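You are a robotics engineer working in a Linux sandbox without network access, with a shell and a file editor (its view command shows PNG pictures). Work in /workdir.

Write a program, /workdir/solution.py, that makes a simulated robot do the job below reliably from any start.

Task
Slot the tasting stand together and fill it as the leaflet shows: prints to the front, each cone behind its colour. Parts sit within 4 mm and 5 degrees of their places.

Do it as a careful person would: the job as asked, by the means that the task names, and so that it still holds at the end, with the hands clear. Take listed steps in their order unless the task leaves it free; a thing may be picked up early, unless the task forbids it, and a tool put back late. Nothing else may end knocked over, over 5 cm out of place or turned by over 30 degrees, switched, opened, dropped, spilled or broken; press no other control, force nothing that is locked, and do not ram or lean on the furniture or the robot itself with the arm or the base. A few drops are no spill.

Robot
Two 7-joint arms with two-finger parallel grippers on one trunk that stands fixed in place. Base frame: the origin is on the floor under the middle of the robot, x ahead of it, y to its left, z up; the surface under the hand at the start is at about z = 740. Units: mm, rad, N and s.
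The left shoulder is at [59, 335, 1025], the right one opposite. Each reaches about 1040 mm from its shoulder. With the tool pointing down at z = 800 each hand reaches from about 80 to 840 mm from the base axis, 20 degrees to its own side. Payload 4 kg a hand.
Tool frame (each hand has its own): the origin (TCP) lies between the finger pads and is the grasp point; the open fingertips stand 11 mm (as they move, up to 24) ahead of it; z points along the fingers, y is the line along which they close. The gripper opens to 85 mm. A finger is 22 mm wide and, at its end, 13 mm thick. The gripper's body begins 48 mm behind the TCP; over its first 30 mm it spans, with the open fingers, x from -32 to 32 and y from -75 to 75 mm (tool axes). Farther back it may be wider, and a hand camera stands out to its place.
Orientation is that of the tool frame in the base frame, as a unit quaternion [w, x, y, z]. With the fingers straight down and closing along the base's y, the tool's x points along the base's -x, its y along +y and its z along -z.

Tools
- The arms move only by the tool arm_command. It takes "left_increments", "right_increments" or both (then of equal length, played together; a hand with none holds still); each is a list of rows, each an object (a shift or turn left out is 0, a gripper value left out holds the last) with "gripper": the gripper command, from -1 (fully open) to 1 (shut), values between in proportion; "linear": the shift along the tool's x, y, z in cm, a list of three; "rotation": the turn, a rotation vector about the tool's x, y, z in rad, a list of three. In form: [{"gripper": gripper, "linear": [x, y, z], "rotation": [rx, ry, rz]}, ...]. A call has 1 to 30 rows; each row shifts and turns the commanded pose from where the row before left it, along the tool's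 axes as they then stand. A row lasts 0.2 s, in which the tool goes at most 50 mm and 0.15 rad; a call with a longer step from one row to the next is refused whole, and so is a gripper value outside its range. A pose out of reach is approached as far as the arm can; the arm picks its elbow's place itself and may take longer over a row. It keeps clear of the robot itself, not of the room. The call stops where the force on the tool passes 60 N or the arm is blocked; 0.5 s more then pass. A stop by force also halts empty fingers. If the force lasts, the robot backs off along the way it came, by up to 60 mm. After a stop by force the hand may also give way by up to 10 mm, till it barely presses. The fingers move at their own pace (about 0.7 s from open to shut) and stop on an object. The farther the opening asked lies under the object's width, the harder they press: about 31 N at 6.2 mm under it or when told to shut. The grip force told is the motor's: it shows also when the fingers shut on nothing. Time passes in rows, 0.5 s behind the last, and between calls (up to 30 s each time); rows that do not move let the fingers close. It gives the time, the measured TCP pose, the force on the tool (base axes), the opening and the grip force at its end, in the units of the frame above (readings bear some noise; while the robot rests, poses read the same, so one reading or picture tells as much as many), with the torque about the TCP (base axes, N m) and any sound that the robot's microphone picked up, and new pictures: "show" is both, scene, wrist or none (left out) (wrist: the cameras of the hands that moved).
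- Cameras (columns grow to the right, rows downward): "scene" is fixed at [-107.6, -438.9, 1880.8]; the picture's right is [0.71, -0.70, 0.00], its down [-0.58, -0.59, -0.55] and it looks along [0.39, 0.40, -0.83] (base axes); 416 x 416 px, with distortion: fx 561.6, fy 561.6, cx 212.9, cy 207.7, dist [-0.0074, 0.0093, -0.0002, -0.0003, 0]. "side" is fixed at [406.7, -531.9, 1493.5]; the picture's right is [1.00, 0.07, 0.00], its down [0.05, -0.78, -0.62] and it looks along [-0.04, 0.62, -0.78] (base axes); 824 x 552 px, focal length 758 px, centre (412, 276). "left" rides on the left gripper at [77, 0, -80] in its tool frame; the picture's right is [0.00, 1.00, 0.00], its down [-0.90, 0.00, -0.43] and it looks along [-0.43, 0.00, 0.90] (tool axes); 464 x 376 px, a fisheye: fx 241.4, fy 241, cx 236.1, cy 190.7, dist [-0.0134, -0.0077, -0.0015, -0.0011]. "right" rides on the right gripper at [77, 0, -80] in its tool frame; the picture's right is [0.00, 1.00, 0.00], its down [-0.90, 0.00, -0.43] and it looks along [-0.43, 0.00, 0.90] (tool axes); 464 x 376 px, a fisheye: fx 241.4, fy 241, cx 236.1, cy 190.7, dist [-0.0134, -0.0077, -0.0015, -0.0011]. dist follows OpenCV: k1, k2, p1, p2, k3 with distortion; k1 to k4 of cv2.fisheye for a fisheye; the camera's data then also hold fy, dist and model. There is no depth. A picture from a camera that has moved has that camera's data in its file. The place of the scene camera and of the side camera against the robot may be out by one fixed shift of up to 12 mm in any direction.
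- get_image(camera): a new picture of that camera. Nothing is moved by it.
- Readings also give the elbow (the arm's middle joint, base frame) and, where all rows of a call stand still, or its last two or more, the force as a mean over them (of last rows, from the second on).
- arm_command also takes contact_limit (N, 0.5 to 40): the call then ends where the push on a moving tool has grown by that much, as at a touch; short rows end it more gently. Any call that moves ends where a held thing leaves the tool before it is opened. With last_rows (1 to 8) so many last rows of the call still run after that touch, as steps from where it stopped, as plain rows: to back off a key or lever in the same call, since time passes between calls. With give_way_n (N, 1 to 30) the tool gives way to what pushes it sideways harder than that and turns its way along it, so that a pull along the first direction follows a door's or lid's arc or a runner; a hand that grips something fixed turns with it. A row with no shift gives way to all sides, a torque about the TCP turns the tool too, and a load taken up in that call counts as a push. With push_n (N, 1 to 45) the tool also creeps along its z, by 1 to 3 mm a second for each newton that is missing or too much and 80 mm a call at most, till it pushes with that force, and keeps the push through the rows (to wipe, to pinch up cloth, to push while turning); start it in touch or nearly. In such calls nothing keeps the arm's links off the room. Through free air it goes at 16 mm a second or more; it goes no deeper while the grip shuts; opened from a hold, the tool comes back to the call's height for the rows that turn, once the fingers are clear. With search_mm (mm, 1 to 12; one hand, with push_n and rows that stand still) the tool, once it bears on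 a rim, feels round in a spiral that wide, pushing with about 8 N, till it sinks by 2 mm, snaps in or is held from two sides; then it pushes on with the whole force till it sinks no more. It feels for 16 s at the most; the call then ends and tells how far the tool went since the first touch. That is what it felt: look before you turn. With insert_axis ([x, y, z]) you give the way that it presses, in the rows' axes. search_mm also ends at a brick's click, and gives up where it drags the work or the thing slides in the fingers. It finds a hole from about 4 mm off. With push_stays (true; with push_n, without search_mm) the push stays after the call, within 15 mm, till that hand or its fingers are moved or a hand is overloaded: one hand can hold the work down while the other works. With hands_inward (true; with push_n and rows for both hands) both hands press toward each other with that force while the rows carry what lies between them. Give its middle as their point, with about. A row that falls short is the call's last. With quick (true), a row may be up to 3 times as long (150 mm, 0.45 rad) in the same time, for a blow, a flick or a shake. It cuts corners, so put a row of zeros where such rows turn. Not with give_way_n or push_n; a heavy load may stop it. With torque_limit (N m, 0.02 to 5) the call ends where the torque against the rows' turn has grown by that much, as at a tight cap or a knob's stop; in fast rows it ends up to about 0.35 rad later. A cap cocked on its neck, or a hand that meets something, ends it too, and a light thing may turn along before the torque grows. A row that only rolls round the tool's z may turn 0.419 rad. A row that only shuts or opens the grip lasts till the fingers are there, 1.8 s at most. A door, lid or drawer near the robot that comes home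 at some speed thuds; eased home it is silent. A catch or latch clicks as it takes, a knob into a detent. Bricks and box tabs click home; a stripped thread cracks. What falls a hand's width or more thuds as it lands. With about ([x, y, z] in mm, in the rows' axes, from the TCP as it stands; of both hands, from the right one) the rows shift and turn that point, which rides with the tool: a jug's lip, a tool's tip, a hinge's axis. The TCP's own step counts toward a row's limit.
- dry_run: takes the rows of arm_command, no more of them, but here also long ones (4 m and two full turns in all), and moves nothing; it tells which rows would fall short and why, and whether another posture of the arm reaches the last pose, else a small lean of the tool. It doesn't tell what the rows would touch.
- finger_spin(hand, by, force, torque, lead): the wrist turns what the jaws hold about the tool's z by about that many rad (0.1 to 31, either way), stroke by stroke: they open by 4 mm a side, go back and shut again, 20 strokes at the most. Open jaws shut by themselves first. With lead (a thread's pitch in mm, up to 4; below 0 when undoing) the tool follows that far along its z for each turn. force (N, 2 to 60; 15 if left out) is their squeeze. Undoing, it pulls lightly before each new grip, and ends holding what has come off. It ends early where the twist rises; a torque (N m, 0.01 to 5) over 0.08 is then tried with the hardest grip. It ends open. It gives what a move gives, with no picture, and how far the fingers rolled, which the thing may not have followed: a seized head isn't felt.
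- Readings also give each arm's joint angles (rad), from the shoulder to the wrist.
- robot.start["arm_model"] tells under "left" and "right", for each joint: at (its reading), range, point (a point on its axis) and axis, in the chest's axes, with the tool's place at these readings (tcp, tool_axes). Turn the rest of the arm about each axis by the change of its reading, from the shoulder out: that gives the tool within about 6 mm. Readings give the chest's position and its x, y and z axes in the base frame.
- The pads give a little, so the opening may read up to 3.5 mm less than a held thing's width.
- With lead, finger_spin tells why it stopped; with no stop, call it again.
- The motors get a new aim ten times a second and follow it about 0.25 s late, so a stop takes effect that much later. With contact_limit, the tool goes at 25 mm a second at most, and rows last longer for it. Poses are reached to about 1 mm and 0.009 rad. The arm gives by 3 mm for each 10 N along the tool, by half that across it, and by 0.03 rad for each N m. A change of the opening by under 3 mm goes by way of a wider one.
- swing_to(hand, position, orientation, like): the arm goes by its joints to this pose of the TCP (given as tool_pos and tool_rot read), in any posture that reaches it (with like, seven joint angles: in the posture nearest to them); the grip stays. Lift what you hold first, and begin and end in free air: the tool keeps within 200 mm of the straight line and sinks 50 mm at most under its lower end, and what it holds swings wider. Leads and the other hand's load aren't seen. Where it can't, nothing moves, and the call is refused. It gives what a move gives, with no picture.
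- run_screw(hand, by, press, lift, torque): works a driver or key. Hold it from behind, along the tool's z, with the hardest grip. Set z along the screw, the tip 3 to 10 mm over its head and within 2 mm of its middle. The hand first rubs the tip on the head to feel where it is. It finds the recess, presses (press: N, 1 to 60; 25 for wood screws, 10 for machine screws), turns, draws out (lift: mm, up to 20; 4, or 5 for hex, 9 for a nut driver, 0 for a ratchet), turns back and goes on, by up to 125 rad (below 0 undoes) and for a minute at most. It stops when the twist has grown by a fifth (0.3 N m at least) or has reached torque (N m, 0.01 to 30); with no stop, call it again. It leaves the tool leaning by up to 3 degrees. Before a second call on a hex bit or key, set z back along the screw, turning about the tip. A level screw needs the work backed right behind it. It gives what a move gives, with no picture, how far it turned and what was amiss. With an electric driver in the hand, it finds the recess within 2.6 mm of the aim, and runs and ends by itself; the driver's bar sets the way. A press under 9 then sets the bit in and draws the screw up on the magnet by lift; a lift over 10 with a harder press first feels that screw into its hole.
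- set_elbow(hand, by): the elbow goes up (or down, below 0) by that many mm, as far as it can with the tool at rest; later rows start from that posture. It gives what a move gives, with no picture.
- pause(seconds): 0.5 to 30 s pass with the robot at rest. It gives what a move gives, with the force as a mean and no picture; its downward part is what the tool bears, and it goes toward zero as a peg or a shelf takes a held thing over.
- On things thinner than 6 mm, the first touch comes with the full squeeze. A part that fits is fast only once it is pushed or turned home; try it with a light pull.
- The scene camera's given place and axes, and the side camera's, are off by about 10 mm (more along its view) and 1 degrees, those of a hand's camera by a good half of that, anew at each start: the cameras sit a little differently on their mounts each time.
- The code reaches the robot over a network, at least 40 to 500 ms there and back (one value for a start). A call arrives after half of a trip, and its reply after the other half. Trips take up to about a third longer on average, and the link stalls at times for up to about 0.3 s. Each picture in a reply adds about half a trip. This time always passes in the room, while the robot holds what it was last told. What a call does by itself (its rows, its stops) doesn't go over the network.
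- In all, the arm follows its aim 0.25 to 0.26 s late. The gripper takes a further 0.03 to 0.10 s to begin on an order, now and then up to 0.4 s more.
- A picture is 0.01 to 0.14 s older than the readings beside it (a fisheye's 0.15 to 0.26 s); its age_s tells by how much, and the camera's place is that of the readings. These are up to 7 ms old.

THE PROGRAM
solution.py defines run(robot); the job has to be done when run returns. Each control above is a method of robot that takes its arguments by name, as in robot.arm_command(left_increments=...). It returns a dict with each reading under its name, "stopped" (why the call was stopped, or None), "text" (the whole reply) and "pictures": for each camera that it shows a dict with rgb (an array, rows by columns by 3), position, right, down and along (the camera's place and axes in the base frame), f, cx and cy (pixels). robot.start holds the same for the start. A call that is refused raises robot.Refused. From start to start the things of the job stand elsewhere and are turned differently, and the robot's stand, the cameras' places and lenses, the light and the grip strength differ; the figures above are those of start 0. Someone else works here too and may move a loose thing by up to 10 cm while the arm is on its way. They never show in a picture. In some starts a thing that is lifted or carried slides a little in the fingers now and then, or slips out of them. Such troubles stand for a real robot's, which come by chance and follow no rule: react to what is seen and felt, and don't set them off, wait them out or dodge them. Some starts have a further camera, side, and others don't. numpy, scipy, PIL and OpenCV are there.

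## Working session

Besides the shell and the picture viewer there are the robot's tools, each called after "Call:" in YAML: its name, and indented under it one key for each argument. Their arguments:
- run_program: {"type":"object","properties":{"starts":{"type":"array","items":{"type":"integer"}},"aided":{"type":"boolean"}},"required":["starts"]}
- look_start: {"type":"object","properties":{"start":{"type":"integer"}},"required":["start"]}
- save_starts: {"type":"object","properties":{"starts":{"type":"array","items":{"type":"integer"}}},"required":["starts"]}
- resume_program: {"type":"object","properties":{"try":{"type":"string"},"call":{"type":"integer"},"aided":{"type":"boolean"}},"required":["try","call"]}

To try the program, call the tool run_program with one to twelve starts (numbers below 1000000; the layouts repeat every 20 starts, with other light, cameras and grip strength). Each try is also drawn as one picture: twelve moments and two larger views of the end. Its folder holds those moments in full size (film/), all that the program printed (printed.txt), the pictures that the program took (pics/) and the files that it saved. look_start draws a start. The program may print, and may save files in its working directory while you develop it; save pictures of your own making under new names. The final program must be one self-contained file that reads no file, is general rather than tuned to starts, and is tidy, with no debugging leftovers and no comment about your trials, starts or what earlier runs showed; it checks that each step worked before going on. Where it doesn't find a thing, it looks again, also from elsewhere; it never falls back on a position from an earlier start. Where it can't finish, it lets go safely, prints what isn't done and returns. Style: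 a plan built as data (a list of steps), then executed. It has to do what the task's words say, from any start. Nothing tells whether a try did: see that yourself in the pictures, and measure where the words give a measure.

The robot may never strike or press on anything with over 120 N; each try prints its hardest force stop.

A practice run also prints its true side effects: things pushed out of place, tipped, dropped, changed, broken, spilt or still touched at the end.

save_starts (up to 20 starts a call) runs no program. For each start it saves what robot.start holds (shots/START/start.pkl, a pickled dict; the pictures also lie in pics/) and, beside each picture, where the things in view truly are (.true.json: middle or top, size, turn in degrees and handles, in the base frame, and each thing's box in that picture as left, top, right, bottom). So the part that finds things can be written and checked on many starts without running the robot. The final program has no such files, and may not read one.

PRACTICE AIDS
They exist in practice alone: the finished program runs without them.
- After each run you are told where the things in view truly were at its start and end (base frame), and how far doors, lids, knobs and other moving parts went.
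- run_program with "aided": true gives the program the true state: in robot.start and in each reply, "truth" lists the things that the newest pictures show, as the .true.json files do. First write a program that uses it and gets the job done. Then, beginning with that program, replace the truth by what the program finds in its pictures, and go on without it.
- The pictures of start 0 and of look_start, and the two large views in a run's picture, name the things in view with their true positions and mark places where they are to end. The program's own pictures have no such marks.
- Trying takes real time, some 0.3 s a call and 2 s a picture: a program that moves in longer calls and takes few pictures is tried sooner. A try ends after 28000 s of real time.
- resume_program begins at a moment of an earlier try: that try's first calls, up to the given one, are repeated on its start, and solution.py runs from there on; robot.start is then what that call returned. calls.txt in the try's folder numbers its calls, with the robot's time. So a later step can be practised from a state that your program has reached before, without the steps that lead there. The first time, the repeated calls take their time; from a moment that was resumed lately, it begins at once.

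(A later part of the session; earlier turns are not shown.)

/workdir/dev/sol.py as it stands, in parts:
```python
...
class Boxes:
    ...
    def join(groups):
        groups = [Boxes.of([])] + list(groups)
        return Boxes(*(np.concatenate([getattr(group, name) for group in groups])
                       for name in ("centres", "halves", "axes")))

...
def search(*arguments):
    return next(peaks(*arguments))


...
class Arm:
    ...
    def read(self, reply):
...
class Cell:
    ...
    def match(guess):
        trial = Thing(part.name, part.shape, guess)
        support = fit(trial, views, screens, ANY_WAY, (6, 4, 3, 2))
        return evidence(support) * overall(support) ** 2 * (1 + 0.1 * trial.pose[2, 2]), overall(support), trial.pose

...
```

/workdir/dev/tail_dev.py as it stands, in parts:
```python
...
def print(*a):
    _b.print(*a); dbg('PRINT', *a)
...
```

```bash
cd /workdir/dev; cat p7_hands.py; cat tail_dev.py; cat build.py; cat ex.sh sm.sh ed.py
```

```text
# ---------------------------------------------------------------- keeping track

IN_HAND = freedom(4, 0.7, 4, 1, 4, 0.7)
ROUND_IN_HAND = freedom(8, 8, 4, 4, 4, 0.01)
IN_SEAT = freedom(3, 3, 3, 3, 3, 1)
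ROUND_IN_SEAT = freedom(3, 3, 3, 3, 3, 0.01)
AS_SEEN = freedom(0.2, 0.2, 0.2, 0.05, 0.05, 0.05)


def track_stand(cell, views):
    """Follow the plinth, and with it all that stands on it."""
    plinth = cell.things["plinth"]
    before = plinth.pose
    if not borne_out(cell, plinth, views, freedom(3, 3, 0.01, 0.001, 0.001, 1), least=0.4):
        raise Moved("plinth")
    for name in cell.placed:
        cell.things[name].pose = plinth.pose @ inverse(before) @ cell.things[name].pose


def track_load(cell, arm, views):
    """Follow the held part, which may have slid or turned between the pads."""
    part, pads = arm.load, arm.tool @ shift(z=12)
    slides, rolls, play = (0, 6, 12, 18, 24, -8), (0,), IN_HAND
    if arm.kind.is_round:
        slides, rolls, play = (0, 10), (0, -8, 8), ROUND_IN_HAND
    elif np.abs(arm.grip[:3, 1]).max() < 0.99:
        slides, rolls, play = (0, 10), ROLLS, ANY_WAY
    elif abs(arm.grip[1, 1]) < 0.99:
        play = ANY_WAY
    for swings in (product(slides, rolls, (0, -7, 7)), product((0,), (0,), range(-90, 91, 6))):
        guesses = [shift(z=-slide) @ pads @ turn(x=roll, y=pitch) @ inverse(pads) @ part.pose
                   for slide, roll, pitch in swings]
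        if borne_out(cell, part, views, play, guesses, 0.5):
            break
    else:
        raise Trouble("can't make out the %s in the hand" % part.name)
    arm.grip = inverse(part.pose) @ arm.tool


def post_watcher(cell, arm, target):
    """Bring the other hand to where its camera looks at the held part along the closing line."""
    watcher, part = cell.other(arm), arm.load
    middle = carry(part.pose, (0, 0, 0))
    screens = Boxes.join([cell.screens(part), arm.boxes()])
    marks = carry(part.pose, part.shape.edges(carry(inverse(part.pose), watcher.tool[:3, 3]))[0])[::3]
    ranked = []
    for yaw in range(0, 360, 15):
        for lean in (10, 25, 40):
            for distance in (230, 280, 340):
                tool = cell.aim(watcher, middle, distance, yaw, lean)
                eye = carry(tool, MOUNT[:3, 3])
                if 330 < watcher.stretch(tool) < 700 and tool[2, 3] > TABLE + 90:
                    way, swing = gap(watcher.tool, tool)
                    ranked.append((distance / 250 - 2.5 * min(abs(unit(middle - eye) @ part.pose[:3, 1]), 0.75)
                                   + way / 1500 + swing / 600 + 3 * screens.hide(eye, marks).mean(), tool))
    ranked.sort(key=lambda pair: pair[0])
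    cell.open_safely(watcher, FULL_OPENING)
    hand = gripper_boxes(FULL_OPENING)
    sweep = Boxes.join(hand.at(shift(z=z) @ target @ arm.grip) for z in (0, 60))
    tools = [tool for _, tool in ranked if hand.at(tool).clearance(sweep) > 20]
    return [watcher] if cell.go_to_any(watcher, tools, (watcher,)) else []


# ---------------------------------------------------------------- picking up and putting down

FEELERS = ((0, 0), (0, 0), (0, 1), (0, -1), (1, 0), (-1, 0), (0.9, 0.9), (-0.9, -0.9), (0.9, -0.9), (-0.9, 0.9))


def approach(cell, step, choice):
    """Come down on the part, looking at it first from over the tall things and then from close by."""
    arm, part = choice.arm, cell.things[step.part]
    hold = part.pose @ choice.grip
    highs = [rise for rise in np.arange(TALL_THINGS + 40 - hold[2, 3], choice.standoff + 20, -20)
             if arm.stretch(shift(z=rise) @ hold) < LONGEST_REACH - 5]
    for rise in highs[:1] + [choice.standoff]:
        goal = shift(z=rise) @ part.pose @ choice.grip
        if highs and rise == choice.standoff:
            cell.settle(arm, goal, 3.0)
        else:
            cell.travel(arm, goal)
        views = [cell.look(arm)]
        guesses = [shift(*offset) @ part.pose for offset in disc(9, 0, 6)]
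        if not borne_out(cell, part, views, step.kind.play, guesses, 0.45):
            raise Moved(part.name)
    for name in set(RACK_BOARDS) - cell.placed - {part.name} if part.name in RACK_BOARDS else ():
        borne_out(cell, cell.things[name], views, IN_RACK)


def pick_up(cell, step, choice):
    arm, kind, part = choice.arm, step.kind, cell.things[step.part]
    part.pose = part.pose @ choice.take
    cell.open_safely(arm, kind.gape)
    approach(cell, step, choice)
    hold = part.pose @ choice.grip
    hand, obstacles = gripper_boxes(kind.gape), cell.obstacles(part)
    over = shift(z=choice.standoff - 19) @ hold
    room, wide = evasion(over, hand, obstacles, 8.0)
    if room < 0:
        raise Trouble("the hand has no room beside the " + part.name)
    aside = evasion(hold, hand, obstacles, finger_play(kind))[1]
    cell.settle(arm, shift(z=19) @ over @ shift(y=wide), 2.0)
    cell.settle(arm, over @ shift(y=wide), 1.5)
    cell.settle(arm, over @ shift(y=aside), 0.6)
    if cell.nudge(arm, (0, 0, hold[2, 3] - arm.tool[2, 3]), 3.0, contact_limit=5):
        if arm.tool[2, 3] - hold[2, 3] > 0.3 * kind.bites[0]:
            raise Blocked("the fingers met something beside the " + part.name)
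        hold[2, 3] = arm.tool[2, 3] + 1.5
    rows = rows_through(arm.tool, between(arm.tool, frame(hold[:3, 3], arm.tool[:3, :3]), step=1.0))
    rows[0]["gripper"] = gripper_value(kind.width + 3)
    close_on(cell, arm, kind, part, rows)
    lift_off(cell, arm, kind.lift)


def close_on(cell, arm, kind, part, rows):
    """Play the last rows of the way to a part, shut the fingers and see that they hold it."""
    cell.command(arm, rows + [{}, {"gripper": 1}, {}, {}])
    if not kind.width - 4.5 < arm.opening < kind.width + 2.5:
        cell.set_opening(arm, kind.gape)
        raise Moved(part.name)
    cell.homes.setdefault(part.name, part.pose)
    arm.load, arm.kind, arm.grip, arm.source = part, kind, inverse(part.pose) @ arm.tool, part.pose
    if abs(arm.grip[1, 1]) > 0.99:
        arm.grip[1, 3] = 0.0


def lift_off(cell, arm, rise):
    if cell.nudge(arm, (0, 0, rise), 4.0, contact_limit=12):
        name = arm.load.name
        put_back(cell, arm)
        raise Trouble("the %s doesn't come free" % name)


def seize(cell, catch, part):
    """From the standoff, go in along the fingers and close them on the part."""
    arm, hold = catch.arm, part.pose @ catch.grip
    cell.settle(arm, hold @ shift(z=-0.6 * STANDOFF), 0.6)
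    way = (hold - arm.tool)[:3, 3]
    if cell.nudge(arm, way, 3.0, contact_limit=5):
        missing = np.linalg.norm((hold - arm.tool)[:3, 3])
        cell.nudge(arm, -unit(way) * (STANDOFF if missing > 5 else 2.5), contact_limit=10)
        if missing > 5:
            raise Blocked("the fingers met something beside the " + part.name)
    close_on(cell, arm, catch.kind, part, [{"gripper": gripper_value(catch.kind.width + 3)}])


def hand_over(cell, giving, taking):
    """Pass the held part to the other hand in the air."""
    giver, taker, part = giving.arm, taking.arm, giving.arm.load
    cell.park(taker)
    cell.set_opening(taker, taking.kind.gape)
    if not cell.go_to_any(giver, [pose @ giving.grip for pose in meetings(cell, giving, taking)], (giver,)):
        raise Trouble("the hands can't meet")
    for _ in range(3):
        goal = part.pose @ taking.grip @ shift(z=-STANDOFF)
        if not cell.try_travel(taker, goal):
            raise Trouble("the hands can't meet")
        track_load(cell, giver, [cell.look(giver), cell.look(taker)])
        distance, angle = gap(goal, part.pose @ taking.grip @ shift(z=-STANDOFF))
        dbg('   meet', round(distance, 1), round(angle, 1))
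        if distance < 10 and angle < 5:
            break
    if gripper_boxes(taking.kind.gape).at(part.pose @ taking.grip).clearance(giver.boxes()) < 1:
        raise Trouble("the %s has slid too far" % part.name)
    seize(cell, taking, part)
    giver.load, taker.source = None, cell.homes[part.name]
    cell.set_opening(giver, giving.kind.gape)
    cell.nudge(giver, -STANDOFF * giver.tool[:3, 2], contact_limit=8)


def rescue(cell, step, views):
    """Take up a part that lies in any way, so that a hand holds it fit for its seat; returns the seat."""
    part = cell.things[step.part]
    chain, seat = plan_rescue(cell, step)
    dbg('   rescue', chain[0].arm.name, [(c.kind.width, carry(c.grip, (0, 0, finger_reach(c.kind.width))).round(), c.grip[:3, 2]) for c in chain])
    catch = chain[0]
    part.pose = part.pose @ catch.take
    cell.open_safely(catch.arm, catch.kind.gape)
    cell.travel(catch.arm, part.pose @ catch.grip @ shift(z=-STANDOFF))
    close = [cell.look(catch.arm)]
    if not (borne_out(cell, part, views + close, ANY_WAY) and borne_out(cell, part, close, AS_SEEN, least=0.3)):
        raise Moved(part.name)
    seize(cell, catch, part)
    lift_off(cell, catch.arm, 70)
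    for giving, taking in zip(chain, chain[1:]):
        hand_over(cell, giving, taking)
    return seat


def seat_pose(cell, step, seat, views):
    """Where the part is to go: what hangs on the side boards goes by how they lean."""
    plinth = cell.things["plinth"]
    if step.kind not in (RAIL_KIND, SHELF_KIND, SIGN_KIND):
        return plinth.pose @ seat
    leans = []
    for side in (thing for thing in cell.things.values() if thing.shape is SIDE):
        borne_out(cell, side, views, freedom(0.5, 0.3, 0.5, 2, 0.2, 0.3), reaches=(5, 3, 2))
        x = carry(inverse(plinth.pose) @ side.pose, (0, 0, SHOULDER))[0]
        leans.append(x - math.copysign(SLOT_X, x))
    dbg('   leans', np.round(leans, 2))
    return plinth.pose @ shift(x=np.mean(leans)) @ seat


def line_up(cell, step, seat, lookers, feeler):
    """Hold the part just over its seat, correcting by what the cameras see; returns where the seat is."""
    arm = cell.holder()
    for _ in range(4):
        views = [cell.look(looker) for looker in lookers]
        track_stand(cell, views)
        track_load(cell, arm, views)
        target = seat_pose(cell, step, seat, views) @ shift(*feeler)
        hover = shift(z=step.kind.depth + 3.5) @ target
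        distance, angle = gap(arm.load.pose, hover)
        dbg('   off', to_twist(inverse(hover) @ arm.load.pose) * [1, 1, 1, 57.3, 57.3, 57.3])
        cell.settle(arm, hover @ arm.grip, 0.3 if distance < 6 else 1.0, inverse(arm.grip)[:3, 3])
        if distance < 3 and angle < 1.0:
            break
    return target


def lower(cell, step, arm, target):
    """Let the part down and tell whether it got to its seat; if not, lift it off again."""
    kind, part = step.kind, arm.load
    if not kind.press:
        early = release_height(target @ arm.grip, kind, cell.obstacles(part))
        dbg('   early', early)
        for height in (12, 1):
            cell.settle(arm, shift(z=early + height) @ target @ arm.grip, 0.5, inverse(arm.grip)[:3, 3])
        return True
    cell.nudge(arm, (0, 0, target[2, 3] - part.pose[2, 3] - 4), 1.5, contact_limit=kind.press)
    short = part.pose[2, 3] - target[2, 3]
    dbg('   short', round(short, 1), (inverse(target) @ part.pose)[:2, 3])
    if short < min(kind.depth / 2, 8):
        if short > 2.5:
            cell.nudge(arm, (0, 0, -short - 4), 1.5, contact_limit=1.5 * kind.press)
        return True
    cell.nudge(arm, (0, 0, kind.depth + 4 - short), 3.0)
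    return False


def let_go(cell, arm):
    arm.load, kind = None, arm.kind
    cell.command(arm, [{"gripper": gripper_value(kind.width + 3.5)}, {}, {"gripper": gripper_value(kind.gape)}, {}])
    cell.nudge(arm, (0, 0, kind.top - kind.height + kind.bites[0] + 15), 5.0, contact_limit=10)


def sits_right(cell, step, views):
    """Whether the views show the part in its seat."""
    part = cell.things[step.part]
    track_stand(cell, views)
    target = part.pose = cell.things["plinth"].pose @ step.seat
    guesses = [shift(z=z) @ target @ turn(y=pitch) for z in (6, 12, 20) for pitch in (0, -4, 4)]
    seen = borne_out(cell, part, views, ROUND_IN_SEAT if step.kind.is_round else IN_SEAT, guesses, 0.45)
    middle = shift(z=step.kind.top / 2)
    distance, angle = gap(target @ middle, part.pose @ middle)
    dbg('   SEATED', part.name, seen, to_twist(inverse(target @ middle) @ part.pose @ middle) * [1, 1, 1, 57.3, 57.3, 57.3])
    return seen and distance < 3.2 and angle < 4


def put_down(cell, step, seat):
    arm = cell.holder()
    target = cell.things["plinth"].pose @ seat
    cell.travel(arm, shift(z=step.kind.depth + HOVER) @ target @ arm.grip)
    lookers = [arm] + post_watcher(cell, arm, target)
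    if not any(lower(cell, step, arm, line_up(cell, step, seat, lookers, feeler)) for feeler in FEELERS):
        raise Trouble("the %s doesn't go in" % step.part)
    let_go(cell, arm)
    if not sits_right(cell, step, [cell.look(looker) for looker in lookers]):
        raise Trouble("the %s doesn't sit right" % step.part)


def put_back(cell, arm):
    """Set the held part down where it came from, or else right where it is."""
    place, over = arm.source @ arm.grip, shift(z=arm.kind.lift + SLIDE)
    if np.linalg.norm((place - arm.tool)[:2, 3]) > 5 and cell.try_travel(arm, over @ place):
        cell.settle(arm, over @ place, 0.5)
    cell.nudge(arm, (0, 0, TABLE - arm.load.boxes().corners[..., 2].min()), 2.0, contact_limit=5)
    let_go(cell, arm)


# ---------------------------------------------------------------- the job

ATTEMPTS = 9


def draw_back(cell):
    """Raise the empty hands that are down among the things."""
    for arm in cell.arms:
        if not arm.load and arm.tool[2, 3] < TALL_THINGS + 40:
            cell.nudge(arm, (0, 0, 45), contact_limit=15)


def recover(cell, step, troubles, seat):
    """Take the hands back, give up a grip that has failed twice and look for what has moved."""
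    last = troubles[-1]
    if cell.holder() and (seat is None or len(troubles) % 2 == 0):
        put_back(cell, cell.holder())
    draw_back(cell)
    if isinstance(last, Moved) and last.name not in cell.homes:
        if last.name == step.part and sum(str(trouble) == str(last) for trouble in troubles) > 1:
            cell.homes[step.part] = cell.things[step.part].pose
        else:
            find_again(cell, last.name)


def take(cell, step, usual):
    """Get the part into a hand that can set it down; returns its seat, or None if it sits there already.

    An upright part is taken by one of its usual holds, if that is allowed and there is room.
    """
    part, views = cell.things[step.part], []
    if step.part in cell.homes:
        seat = cell.things["plinth"].pose @ step.seat
        views = find_stray(cell, part, seat)
        found = part.pose
        if np.linalg.norm((found - seat)[:2, 3]) < 8 and sits_right(cell, step, views):
            return None
        part.pose = found
    upright = part.pose[2, 2] > math.cos(math.radians(5))
    choice = usual and upright and (choose(cell, step) or change_hands(cell, step))
    if not choice:
        return rescue(cell, step, views or find_stray(cell, part, part.pose))
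    dbg('   choice', choice.arm.name, round(choice.cost, 1), choice.grip[:3, 2], choice.standoff)
    pick_up(cell, step, choice)
    return choice.seat


def change_hands(cell, step):
    """Take the part to a halt on its way; returns how to go on from there, or None."""
    for halt in (Step(step.part, step.kind, seat) for seat in step.halts):
        choice = choose(cell, halt)
        if choice:
            pick_up(cell, halt, choice)
            put_down(cell, halt, choice.seat)
            return choose(cell, step)
    return None


def perform(cell, step):
    """Do one step, looking and trying again where something goes wrong."""
    troubles, seat = [], None
    cell.placed.discard(step.part)
    while len(troubles) < ATTEMPTS:
        try:
            if troubles:
                recover(cell, step, troubles, seat)
            if not cell.holder():
                seat = None
                seat = take(cell, step, usual=len(troubles) % 4 != 3)
            if cell.holder():
                put_down(cell, step, seat)
            cell.placed.add(step.part)
            return
        except Trouble as trouble:
            dbg('TROUBLE', repr(trouble))
            troubles.append(trouble)
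    raise troubles[-1]


def inspect(cell, plan):
    """Look over the finished stand, and put right what has shifted if nothing rests on it."""
    views = look_around(cell, cell.things["cone shelf"])
    for step in plan:
        part = cell.things[step.part]
        in_sight = sum(len(visible_edges(view, part, cell.screens(part))[0]) for view in views) > 50
        if in_sight and not sits_right(cell, step, views):
            cell.placed.discard(step.part)
            if step.kind in (SIGN_KIND, CONE_KIND, POT_KIND):
                perform(cell, step)
            elif sits_right(cell, step, views + look_around(cell, part, 120)):
                cell.placed.add(step.part)


def withdraw(cell):
    """Set down what is still held and take both hands clear."""
    for arm in cell.arms * 2:
        try:
            if arm.load:
                put_back(cell, arm)
            cell.park(arm)
        except Trouble:
            draw_back(cell)


def run(robot):
    cell, plan = Cell(robot), []
    try:
        plan = make_plan(cell, survey(cell))
        for step in plan:
            dbg('STEP', step.part)
            perform(cell, step)
        dbg('STEP inspect')
        inspect(cell, plan)
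    except Exception as trouble:
        dbg(_tb.format_exc())
        print("Stopped: %s." % trouble)
    withdraw(cell)
    left = [step.part for step in plan if step.part not in cell.placed] if plan else ["all parts"]
    print("Not in place: %s." % ", ".join(left) if left else "The stand is built and filled.")


# ==== development hooks
import time, pickle as _pk, builtins as _b, traceback as _tb, os as _os
np.set_printoptions(suppress=True, precision=2, linewidth=200)
_LOG = None; _N = [0]; _CELL = [None]; _T0 = [time.time()]
def dbg(*a):
    global _LOG
    if _LOG is None: _LOG = open('log.txt', 'w')
    _b.print(*a, file=_LOG, flush=True)
def print(*a):
    _b.print(*a); dbg('PRINT', *a)
def _ps(p): return '[%.1f %.1f %.1f|%.1f t%.1f]' % (*p[:3, 3], heading(p), math.degrees(math.acos(min(1, abs(p[2, 2])))))
_look = Cell.look
def _look2(self, arm):
    v = _look(self, arm); v.id = _N[0]; _N[0] += 1; _CELL[0] = self
    _os.makedirs('views', exist_ok=True)
    _pk.dump(dict(pic=v.lens, hand=arm.name, robot=(v.robot.centres, v.robot.halves, v.robot.axes), offset=arm.camera.offset, white=arm.camera.white,
                  things={k: t.pose for k, t in self.things.items()}), open('views/%03d.pkl' % v.id, 'wb'))
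    dbg('look', v.id, arm.name, _ps(arm.tool)); return v
Cell.look = _look2
_fit = fit; _F = []
def fit(thing, views, others, play, *a, **k):
    p0 = thing.pose; s = _fit(thing, views, others, play, *a, **k)
    d = to_twist(inverse(p0) @ thing.pose); d[3:] = np.degrees(d[3:])
    dbg('  fit#%d' % len(_F), thing.name, [v.id for v in views], _ps(thing.pose), 'd', d.round(1), ' '.join('%.2f/%d' % x for x in s))
    _F.append((thing.name, [v.id for v in views], p0, thing.pose, (others.centres, others.halves, others.axes), play, [v.camera.offset for v in views]))
    _pk.dump(_F, open('fits.pkl', 'wb')); return s
_search = search
def search(views, marks, *a, **k):
    if len(a) > 3: return _search(views, marks, *a)
    t = time.process_time(); r = _search(views, marks, *a, **k); dbg('  search', marks[0][1], '%.2f' % r[0], _ps(r[1]), '%.1fs' % (time.process_time() - t)); return r
class _Proxy:
    def __init__(s, r): s._r = r; s.start = r.start; s.Refused = r.Refused; s.n = 0
    def __getattr__(s, name):
        def call(**k):
            s.n += 1
            try: r = getattr(s._r, name)(**k)
            except s.Refused as e: dbg('REFUSED', name, e); raise
            if name not in ('get_image', 'dry_run'):
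                h = k.get('hand') or ('left' if 'left_increments' in k else 'right')
                rows = k.get(h + '_increments', [])
                extra = [l for l in r['text'].split('\n') if not l.startswith(('left_', 'right_', 'time_s', 'chest', 'left joints', 'right joints'))]
                dbg('#%d %.0fs' % (s.n, r['time_s']), name[:5], h[0], len(rows), {a: b for a, b in k.items() if a in ('contact_limit', 'push_n', 'search_mm')} or '', r[h + '_tool_pos'], 'F', r[h + '_force'], 'T', r[h + '_torque'], 'w', r[h + '_grip_width'], r[h + '_grasp_force'],
                    'q', np.round(r[h + '_joint angles'], 1).tolist() if len(rows) > 8 or name != 'arm_command' else '', ' | '.join(extra).replace('the force on the tool changed by as much as was asked; the commanded pose now lies on the row\'s line, as far along as the tool got', 'touch')[:260])
            return r
        return call
_run = run
def run(robot):
    try: _run(_Proxy(robot))
    except Exception: dbg(_tb.format_exc()); raise
    finally:
        c = _CELL[0]
        if c:
            for k, t in c.things.items(): dbg('END', k, _ps(t.pose))
            for a in c.arms: dbg('END mount', a.name, to_twist(a.camera.offset) * [1, 1, 1, 1e3, 1e3, 1e3], a.camera.white)
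        dbg('END real %.0fs cpu %.0fs' % (time.time() - _T0[0], time.process_time()))
import glob,sys
src=''.join(open(f).read() for f in sorted(glob.glob('/workdir/dev/p[0-9]_*.py'))).rstrip()+'\n'
open('/workdir/dev/sol.py','w').write(src)
if 'final' in sys.argv: src=''.join(l for l in src.splitlines(True) if not l.lstrip().startswith('dbg('))
open('/workdir/solution.py','w').write(src+('' if 'final' in sys.argv else open('/workdir/dev/tail_dev.py').read()))

for a in sys.argv[1:]:
    if a.startswith('hook_'): open('/workdir/solution.py','a').write(open('/workdir/dev/'+a+'.py').read())
#!/bin/bash
# ex.sh RUN FROM N : log from pattern on, with long runs of fits cut short
sed -n "/$2/,\$p" /workdir/runs/$1*/log.txt | awk '/fit#/{n++; if(n>2) next} /look/{n=0} {print}' | sed -E "s/ T \[[^]]*\]//; s/\{'contact_limit': ([0-9.]+)\}/L\1/; s/arm_c //; s/ q +$//" | cut -c1-${4:-170} | head -$3
#!/bin/bash
# sm.sh PREFIX : troubles and rescues of each run
for d in /workdir/runs/$1*; do echo "== $(basename $d)"; grep -E "^(STEP|FOUND|TROUBLE|PRINT|   rescue|   meet|REFUSED|[A-Za-z]*Error)" $d/log.txt | awk '/^STEP/{s=$0; next} {if(s!=""){printf "[%s] ",substr(s,6); s=""} print}' | sed -E "s/TROUBLE //; s/Trouble\('the .* slipped out of the hand'\)/LOST/; s/FOUND [a-z ]*/F /; s/  +/ /g; s/\[ /[/g" | cut -c1-${2:-130} | awk '{printf "%s%s", (/^\[/?"\n":" | "), $0} END{print ""}'; done
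def sub(f,a,b):
    s=open(f).read(); assert s.count(a)==1,(f,a,s.count(a)); open(f,'w').write(s.replace(a,b))
def rep(f,a,b,new):
    """replace from a up to (not including) b"""
    s=open(f).read(); assert s.count(a)==1,(f,a,s.count(a)); i=s.index(a); j=s.index(b,i+len(a)) if b else len(s); open(f,'w').write(s[:i]+new+s[j:])
```

```bash
cd /workdir; cat dev/hook_move.py; dev/ex.sh 021_start16 "STEP sign" 70 190
```

```text
# ==== practice only: displace beliefs, as a stand-in for someone moving things
import random as _random
_MR = _random.Random()
_perform = perform
_DONE = set()
def _displace(cell, names):
    names = [n for n in names if n in cell.things]; c = cell.things[names[0]].pose[:3, 3]
    rest = Boxes.join([ROBOT] + [t.boxes() for k, t in cell.things.items() if k not in names])
    for _ in range(200):
        a, d = _MR.uniform(0, 6.283), _MR.uniform(30, 100)
        m = shift(*c) @ shift(d * math.cos(a), d * math.sin(a)) @ turn(z=_MR.uniform(-12, 12)) @ shift(*-c)
        b = Boxes.join(cell.things[n].moved(m).boxes() for n in names)
        if b.clearance(rest) > 15 and b.corners[..., 0].min() > 200 and abs(b.corners[..., 1]).max() < 480:
            for n in names: cell.things[n].pose = m @ cell.things[n].pose
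            dbg('PRINT moved', names[0], round(d)); return
def perform(cell, step):
    if not _DONE:
        _MR.seed(repr(cell.robot.start['right_tool_pos'])); _DONE.add(0)
        cell._when = {'plinth': _MR.choice(['front side board', 'front side board', 'label rail', 'red cone']), 'rack': _MR.choice(RACK_BOARDS), 'carrier': _MR.choice(CONE_COLOURS) + ' cone'}
    if step.part not in _DONE:
        _DONE.add(step.part); w = cell._when
        if w['plinth'] == step.part: _displace(cell, ['plinth', *cell.placed])
        if w['rack'] == step.part: _displace(cell, ['rack'] + [n for n in RACK_BOARDS if n not in cell.homes])
        if w['carrier'] == step.part: _displace(cell, ['carrier'] + [c + ' cone' for c in CONE_COLOURS if c + ' cone' not in cell.homes])
        if step.part == 'cone shelf': _displace(cell, ['cone shelf', 'shelf rest'])
        if step.part == 'toothpick pot': _displace(cell, ['toothpick pot'])
    _perform(cell, step)
STEP sign board
PRINT moved rack 35
   choice left 1.2 [ 0.26 -0.   -0.97] 61
#206 580s l 2  [604.6, -4.6, 883.4] F [-0.4, 0.2, 0.1] w 24.5 0.0
#207 584s l 15  [688.7, 296.4, 926.7] F [0.2, -0.2, 0.4] w 24.5 0.2 q [-0.3, 0.9, -0.5, 1.0, 0.1, 1.2, 1.3] 
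#208 585s l 2  [688.7, 296.2, 926.8] F [-0.9, 0.2, -0.2] w 24.5 0.0
look 62 left [688.5 296.4 926.6|-76.8 t14.9]
  fit#103 sign board [62] [690.6 294.1 746.0|-76.4 t1.0] d [-0.   0.8  0.  -1.   0.   0.1] 0.22/102
  fit#104 sign board [62] [697.5 293.2 746.0|-79.3 t0.7] d [ 0.4 -1.4  0.  -0.8  0.  -2.7] 0.46/78
#209 587s l 4 L6 [695.5, 304.0, 925.5] F [-0.3, 0.4, -0.9] w 24.5 0.1
#210 588s l 5 L6 [695.9, 303.7, 907.8] F [-0.6, -0.6, 0.9] w 24.5 0.1
#211 592s l 17 L5 [695.6, 303.5, 866.2] F [0.4, -0.6, 0.2] w 24.5 0.1 q [-0.3, 1.0, -0.5, 1.0, 0.2, 1.2, 1.3] 
#212 595s l 6  [695.5, 304.7, 865.2] F [1.3, -0.2, 0.5] w 5.9 19.7
#213 599s l 14 L12 [695.6, 304.1, 911.2] F [-0.7, -0.5, -1.7] w 5.9 19.1 q [-0.3, 0.9, -0.5, 1.0, 0.1, 1.3, 1.3] 
#214 603s l 19  [628.9, 38.8, 983.9] F [-0.3, 0.4, -0.7] w 5.9 19.4 q [0.3, 0.7, -0.3, 1.2, 0.2, 1.1, -0.0] 
#215 605s r 4  [564.3, -77.4, 993.4] F [-0.8, -0.5, 0.1] w 85.2 0.1
#216 606s l 2  [629.0, 38.9, 984.2] F [-0.1, -0.6, -1.5] w 5.9 18.9
look 63 left [629.0 38.8 984.0|-32.7 t15.0]
#217 607s r 2  [564.2, -77.5, 993.4] F [0.2, 0.7, 0.6] w 85.2 0.0
look 64 right [564.9 -77.3 993.9|-119.9 t39.8]
  fit#110 plinth [63, 64] [593.6 -19.8 740.0|-31.7 t0.0] d [-0.7  0.1  0.  -0.  -0.   0.5] 0.96/74 0.82/61
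  fit#111 sign board [63, 64] [629.2 38.7 866.0|-32.5 t0.5] d [-2.8  0.1  1.   0.5  0.1 -0.2] 0.60/65 0.57/105
   leans [-0.13 -0.14]
   off [-0.3   0.02 23.49  0.46  0.1  -0.78]
#218 611s l 5 L6 [629.5, 39.7, 960.5] F [-0.9, -0.3, -1.5] w 5.9 19.1
#219 612s l 2  [629.6, 39.7, 960.7] F [-0.2, 0.2, -1.5] w 5.9 19.6
look 65 left [629.3 39.7 960.7|-31.7 t14.8]
#220 613s r 2  [564.2, -77.6, 993.4] F [-1.0, -0.3, -0.5] w 85.2 0.2
look 66 right [564.9 -77.5 993.9|-119.9 t39.8]
  fit#132 plinth [65, 66] [593.6 -19.8 740.0|-31.6 t0.0] d [-0.   0.   0.  -0.  -0.   0.1] 0.91/68 0.86/59
  fit#133 sign board [65, 66] [628.7 39.2 842.7|-31.6 t0.2] d [-0.2  0.1 -0.1  0.  -0.1 -0.1] 0.57/65 0.54/108
   leans [ 0.01 -0.14]
   off [-1.04  0.17  0.21  0.06  0.14  0.01]
#221 616s l 3 L6 [630.3, 39.5, 960.4] F [0.4, 0.7, -1.1] w 5.9 19.3
#222 617s l 3 L6 [630.3, 39.5, 960.4] F [0.2, 0.6, -2.2] w 5.9 19.1
#223 619s l 3 L6 [630.4, 38.0, 960.0] F [0.5, 0.8, -0.6] w 5.9 19.3
#224 620s l 3 L6 [630.4, 39.6, 961.2] F [0.3, -0.1, -1.2] w 5.9 19.1
#225 626s l 30 L8 [630.1, 39.5, 918.5] F [1.9, -1.5, 1.6] w 5.9 18.8 q [0.3, 0.7, -0.3, 1.3, 0.2, 0.9, -0.0] 
#226 628s l 5 L8 [628.9, 38.9, 913.8] F [2.5, -0.6, 2.4] w 5.9 19.1
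   short -3.2 [-1.5  -0.72]
#227 630s l 4  [629.1, 39.4, 913.1] F [0.1, -0.3, 0.1] w 24.4 0.1
#228 633s l 13 L10 [630.0, 39.6, 966.9] F [0.8, 0.2, -0.2] w 24.4 0.0 q [0.3, 0.7, -0.3, 1.2, 0.2, 1.0, -0.0] 
#229 634s l 2  [630.0, 39.6, 966.6] F [-0.5, 0.0, -0.7] w 24.4 0.0
look 67 left [629.8 39.5 966.5|-31.7 t14.9]
#230 635s r 2  [564.2, -77.6, 993.4] F [0.3, -0.3, -0.7] w 85.2 0.0
look 68 right [564.8 -77.5 993.9|-120.0 t39.8]
  fit#154 plinth [67, 68] [593.5 -19.8 740.0|-31.6 t0.0] d [-0.1 -0.1 -0.   0.  -0.   0. ] 0.96/77 0.82/60
  fit#155 sign board [67, 68] [627.8 36.2 798.5|-31.1 t0.9] d [-0.1 -2.8 -0.5 -0.9 -0.1  0.5] 0.51/92 0.16/86
   SEATED sign board False [-0.  0. -0.  0.  0.  0.]
TROUBLE Trouble("the sign board doesn't sit right")
#231 642s l 27  [291.0, 640.1, 1090.0] F [0.1, -0.4, -0.4] w 24.4 0.0 q [-0.6, 0.2, 0.4, 1.5, -0.1, 1.4, 0.1] 
#232 644s swing l 0  [291.1, 640.5, 1090.2] F [-0.1, 0.2, -0.3] w 24.4 0.0 q [-0.9, 0.2, 0.0, 1.5, -0.0, 1.4, 0.1] 
#233 650s r 24  [288.5, -639.9, 1088.4] F [0.2, -0.3, -0.1] w 85.2 0.1 q [-0.8, 0.2, 0.1, 1.5, -0.0, 1.4, 0.1] 
#234 651s l 2  [291.0, 640.4, 1090.0] F [-0.1, -0.2, -0.5] w 85.1 0.1
#235 658s l 30  [569.5, 65.9, 1043.2] F [0.2, 0.1, 0.0] w 85.1 0.2 q [0.2, 0.9, -0.8, 0.6, 0.5, 1.9, 2.5] 
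#236 659s l 2  [569.1, 65.9, 1043.6] F [-0.5, 0.8, 0.6] w 85.1 0.1
#237 660s l 2  [569.2, 65.9, 1043.6] F [0.5, -0.4, 0.3] w 85.1 0.1
look 69 left [569.0 65.9 1043.6|179.9 t10.3]
#238 662s l 6  [517.3, 38.6, 976.5] F [0.0, -0.2, 0.1] w 85.1 0.1
#239 663s l 2  [517.5, 38.5, 976.3] F [0.5, -0.6, 0.5] w 85.1 0.1
look 70 left [517.2 38.6 976.1|-180.0 t20.2]
#240 666s l 8  [550.6, -41.5, 976.3] F [0.6, 0.3, -0.1] w 85.1 0.2
#241 667s l 2  [550.6, -41.4, 976.6] F [-0.6, -0.3, -0.5] w 85.1 0.1
look 71 left [549.9 -41.7 976.1|-134.9 t19.8]
#242 676s l 21  [568.8, 206.3, 924.0] F [0.6, 0.6, 0.1] w 85.1 0.0 q [-0.9, 1.0, -1.1, 1.9, -0.3, 0.5, 1.7] 
#243 677s l 2  [568.8, 206.3, 924.2] F [0.0, 0.7, 0.1] w 85.1 0.0
look 72 left [568.2 206.4 923.9|-70.3 t57.6]
STRAY sign board [69, 70, 71, 72] [629.35  38.52 770.  ]
   hunt [0.94 0.91 0.66 0.64 0.47 0.47 0.47 0.47 0.47 0.47]
  fit#165 sign board [69, 70, 71, 72] [628.4 37.3 797.2|-33.5 t3.4] d [-0.2 -1.6 -1.8  0.3  3.4 -1.9] 0.54/92 0.16/62 0.22/51 0.15/103
```

```bash
cd /workdir; dev/ex.sh 021_start16 "STEP blue" 50 190
```

```text
STEP blue cone
PRINT moved carrier 31
   choice right 8.0 [-0.26  0.   -0.97] 33.0
#361 989s r 24  [519.1, -246.8, 919.6] F [0.3, 0.3, 0.5] w 56.3 0.0 q [0.6, 0.6, 0.4, 1.6, 0.0, 1.1, -1.7] 
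#362 990s r 2  [519.0, -246.8, 919.5] F [-1.0, -0.4, 0.4] w 56.3 0.1
look 106 right [519.6 -246.9 919.3|-84.2 t14.6]
  fit#284 blue cone [106] [518.5 -249.6 755.5|95.3 t0.0] d [-0.4 -0.3 -0.   0.  -0.   0. ] 0.28/36
  fit#285 blue cone [106] [527.0 -250.3 755.5|95.3 t0.0] d [-1.1  0.2  0.   0.  -0.  -0. ] 0.31/36
TROUBLE Moved("the blue cone isn't where it was")
#363 993s r 11 L15 [518.7, -246.7, 964.7] F [0.8, -0.7, 0.1] w 56.3 0.0 q [0.6, 0.5, 0.4, 1.5, 0.1, 1.2, -1.7] 
#364 995s r 2  [518.6, -246.5, 964.6] F [0.7, 1.0, -0.5] w 85.3 0.1
#365 998s r 11  [549.8, -248.8, 1044.3] F [0.4, 0.1, 0.0] w 85.3 0.0 q [0.5, 0.6, 0.7, 1.1, -0.3, 1.7, -2.6] 
#366 999s r 2  [549.7, -248.7, 1044.5] F [0.0, 0.1, -0.1] w 85.3 0.0
look 107 right [550.3 -249.0 1044.5|-149.9 t10.0]
#367 1001s r 9  [500.7, -322.1, 972.9] F [0.1, 0.4, 0.1] w 85.3 0.1 q [0.1, 0.3, 0.5, 1.8, -0.6, 1.0, -1.6] 
#368 1002s r 2  [500.7, -322.1, 972.6] F [-0.2, -0.3, -0.7] w 85.3 0.1
look 108 right [501.3 -322.4 972.7|-125.3 t19.7]
#369 1009s r 30  [523.3, -212.7, 987.3] F [0.5, -0.2, -0.5] w 85.3 0.1 q [0.1, 0.5, -0.4, 1.5, 0.3, 1.3, 1.2] 
#370 1011s r 5  [525.3, -201.9, 988.6] F [0.1, 0.3, 0.0] w 85.3 0.1
#371 1012s r 2  [525.4, -201.9, 988.6] F [0.6, -0.3, 0.1] w 85.3 0.0
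look 109 right [525.8 -202.4 988.8|125.0 t8.2]
  search cone 0.53 [669.8 -87.7 740.0|5.3 t0.0] 0.5s
  fit#291 blue cone [107, 108, 109] [640.7 -93.9 755.5|-0.0 t0.2] d [ 4.6  1.3  0.  -0.1  0.2  0. ] 0.48/73 0.36/76 0.30/67
#372 1016s r 12  [548.8, -160.3, 1043.9] F [0.3, 0.4, 0.7] w 85.3 0.1 q [0.0, 0.7, -0.7, 0.9, 0.4, 1.7, 2.6] 
#373 1017s r 2  [548.8, -160.4, 1044.0] F [-0.3, 0.5, -0.3] w 85.3 0.0
look 110 right [549.1 -160.7 1044.0|-180.0 t9.8]
  search cone 0.51 [669.8 -87.7 740.0|5.3 t0.0] 0.6s
  fit#292 blue cone [107, 108, 109, 110] [640.7 -91.8 755.0|-0.0 t0.2] d [ 4.5  3.4 -0.5 -0.   0.2 -0. ] 0.34/73 0.37/76 0.31/65 0.30/76
#374 1024s r 30  [550.1, -284.3, 1043.7] F [-0.1, -0.6, -0.1] w 85.3 0.1 q [0.3, 0.4, 0.2, 1.4, 0.1, 1.3, -1.1] 
#375 1028s r 14  [549.5, -333.8, 1043.8] F [0.1, 0.3, -0.7] w 85.3 0.1 q [0.3, 0.6, 0.5, 1.1, -0.2, 1.6, -2.5] 
#376 1029s r 2  [549.5, -333.8, 1043.9] F [-0.1, 0.2, -0.8] w 85.3 0.0
look 111 right [550.0 -334.1 1043.6|-149.9 t10.1]
  search cone 0.49 [677.8 -95.7 740.0|5.3 t0.0] 0.7s
  fit#293 blue cone [107, 108, 109, 110, 111] [640.6 -93.8 755.3|-0.0 t0.2] d [-1.5  5.4 -0.2 -0.2  0.  -0. ] 0.41/76 0.39/76 0.20/69 0.14/76 0.10/10
#377 1032s r 7  [637.5, -251.2, 1043.7] F [0.3, -0.2, -0.6] w 85.3 0.0
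#378 1033s r 2  [637.4, -251.4, 1044.0] F [-0.2, 0.3, 1.1] w 85.3 0.1
look 112 right [638.0 -251.6 1043.9|-120.3 t10.0]
  search cone 0.48 [669.8 -87.7 740.0|5.3 t0.0] 0.8s
  fit#294 blue cone [107, 108, 109, 110, 111, 112] [640.7 -91.9 755.0|-0.0 t0.2] d [ 4.6  3.3 -0.5 -0.   0.2 -0. ] 0.36/73 0.37/76 0.29/65 0.28/76 0.11/9 0.21/76
#379 1041s r 30  [467.4, -240.6, 1044.3] F [-0.4, -0.7, -0.9] w 85.3 0.0 q [-0.2, 0.4, -0.5, 1.5, -0.0, 1.4, 1.9] 
#380 1042s r 2  [467.5, -240.3, 1044.2] F [0.1, -0.2, -0.2] w 85.3 0.0
#381 1043s r 2  [467.5, -240.4, 1044.3] F [0.1, 0.1, 0.3] w 85.3 0.1
look 113 right [467.9 -240.7 1044.0|120.0 t10.1]
  search cone 0.48 [669.8 -87.7 740.0|5.3 t0.0] 1.1s
  fit#295 blue cone [107, 108, 109, 110, 111, 112, 113] [640.6 -92.0 755.0|-0.0 t0.2] d [ 4.5  3.2 -0.5 -0.   0.1  0. ] 0.34/73 0.37/76 0.31/65 0.29/76 0.11/9 0.18/76 0.26/69
  search cone 0.57 [684.0 -96.0 740.0|5.3 t0.0] 3.4s
  fit#296 blue cone [107, 108, 109, 110, 111, 112, 113] [640.9 -95.5 755.5|-0.0 t0.1] d [-1.5  4.  -0.  -0.1  0.  -0. ] 0.28/76 0.38/76 0.19/72 0.11/76 0.09/11 0.21/76 0.24/76
#382 1052s l 14  [465.9, 257.0, 1043.6] F [0.0, 0.2, -0.3] w 85.3 0.0 q [-0.4, 0.5, -0.9, 1.4, 0.2, 1.5, 2.2] 
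#383 1053s l 2  [465.8, 257.1, 1043.6] F [1.0, 0.0, 0.2] w 85.3 0.0
look 114 left [465.7 257.3 1043.6|-150.2 t9.9]
```

```bash
cd /workdir; cat > dev/stats_fit.py <<'E'
import re,glob,sys,collections,numpy as np
S=collections.defaultdict(list)
for d in sorted(sum((glob.glob('/workdir/runs/%s*'%p) for p in sys.argv[1:]),[])):
    try: L=open(d+'/log.txt').read().split('\n')
    except: continue
    step=None; phase=None; groups=collections.OrderedDict()
    for l in L:
        if l.startswith('STEP'): step=l[5:]; phase=None
        if l.startswith('   choice'): phase='app'
        if l.startswith('TROUBLE'): phase=None
        m=re.search(r' w ([0-9.]+) ([0-9.]+)',l)
        if m and float(m.group(2))>8 and phase=='app': phase='hand'
        if l.startswith('   short') or l.startswith('   early'): phase='seat' if phase=='hand' else phase
        m=re.match(r'  fit#(\d+) (.*?) (\[[0-9, ]+\]) .*\] ((?:[0-9.]+/\d+ ?)+)$',l)
        if m and phase and m.group(2)==step:
            s=[tuple(map(float,x.split('/'))) for x in m.group(4).split()]
            o=sum(a*b for a,b in s)/max(20,sum(b for a,b in s))
            groups.setdefault((step,phase,m.group(3)),[]).append((o,sum(b for a,b in s)))
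    for (step,phase,v),os_ in groups.items():
        k=step.split()[-1] if 'cone' in step and 'shelf' not in step else ('side' if 'side' in step else step)
        S[phase,k].append((max(os_)[0],max(os_)[1],d.split('/')[-1],v))
for k in sorted(S):
    a=sorted(S[k]); x=np.array([r[0] for r in a])
    print(k,len(a),np.percentile(x,[1,5,25,50]).round(2),' '.join('%.2f/%d:%s%s'%(r[0],r[1],r[2][:3]+r[2][9:],r[3]) for r in a[:4]))
E
python3 dev/stats_fit.py 014 015 016 020
```

```text
('app', 'cone') 244 [0.56 0.67 0.76 0.81] 0.33/54:01530[70] 0.50/54:01527[63] 0.56/54:01538[52] 0.57/54:01422[53]
('app', 'cone shelf') 68 [0.73 0.74 0.8  0.84] 0.73/128:01422[38] 0.73/153:01532[38] 0.74/131:01424[40] 0.74/136:0205[55]
('app', 'label rail') 83 [0.45 0.53 0.94 0.96] 0.43/101:01620[51] 0.46/87:01620[41] 0.46/91:01620[55] 0.52/120:01620[46]
('app', 'side') 158 [0.61 0.79 0.85 0.88] 0.49/70:0202[35] 0.60/131:01423[14] 0.62/130:0202[36] 0.71/136:01536[36]
('app', 'sign board') 31 [0.51 0.67 0.9  0.97] 0.48/79:01421[45] 0.59/76:01422[45] 0.75/93:01424[47] 0.83/71:01677419[47]
('app', 'toothpick pot') 64 [0.7  0.72 0.79 0.84] 0.69/68:01527[87] 0.71/68:0166667[87] 0.71/68:0204[106] 0.72/68:016910026[89]
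('hand', 'cone') 238 [0.52 0.66 0.81 0.85] 0.49/116:016300011[62, 63] 0.49/116:016300011[64, 65] 0.52/102:01536[78, 79] 0.53/116:01529[72, 73]
('hand', 'cone shelf') 60 [0.69 0.7  0.8  0.84] 0.67/267:01535[39, 40] 0.70/279:01426[39, 40] 0.70/265:01535[41, 42] 0.70/251:01424[43, 44]
('hand', 'label rail') 60 [0.7  0.74 0.8  0.87] 0.68/170:01538[33, 34] 0.71/216:01527[33, 34] 0.73/213:01532[33, 34] 0.74/223:01424[35, 36]
('hand', 'side') 132 [0.77 0.81 0.84 0.87] 0.69/214:01536[37, 38] 0.76/193:0205[30, 31] 0.78/199:01536[17, 18] 0.80/195:0205[28, 29]
('hand', 'sign board') 64 [0.72 0.81 0.9  0.94] 0.71/179:0205[65, 66] 0.73/177:0205[63, 64] 0.75/176:01538[48, 49] 0.81/160:01637[50, 51]
('hand', 'toothpick pot') 62 [0.58 0.61 0.69 0.76] 0.58/83:0204[114, 115] 0.59/85:0204[120, 121] 0.61/81:01528[88, 89] 0.61/79:01538[86, 87]
('seat', 'cone') 117 [0.62 0.66 0.71 0.76] 0.61/90:01528[74, 75] 0.61/96:01637[68, 69] 0.64/122:01538[66, 67] 0.64/89:01426[66, 67]
('seat', 'cone shelf') 30 [0.68 0.71 0.81 0.85] 0.67/324:01426[43, 44] 0.69/300:01637[45, 46] 0.73/299:01424[45, 46] 0.78/322:01535[43, 44]
('seat', 'label rail') 30 [0.83 0.85 0.92 0.95] 0.82/257:0205[46, 47] 0.84/184:01426[35, 36] 0.87/247:01527[37, 38] 0.87/185:01538[35, 36]
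('seat', 'side') 74 [0.78 0.79 0.84 0.87] 0.77/201:01424[29, 30] 0.78/225:01536[23, 24] 0.78/198:01536[21, 22] 0.79/227:01536[41, 42]
('seat', 'sign board') 33 [0.68 0.71 0.93 0.96] 0.67/179:0205[69, 70] 0.70/198:01538[50, 51] 0.72/181:0205[67, 68] 0.80/213:01426[50, 51]
('seat', 'toothpick pot') 43 [0.68 0.72 0.78 0.83] 0.67/102:0204[122, 123] 0.70/60:01422[108, 109] 0.72/102:0161203[90, 91] 0.72/63:01422[104, 105]
```

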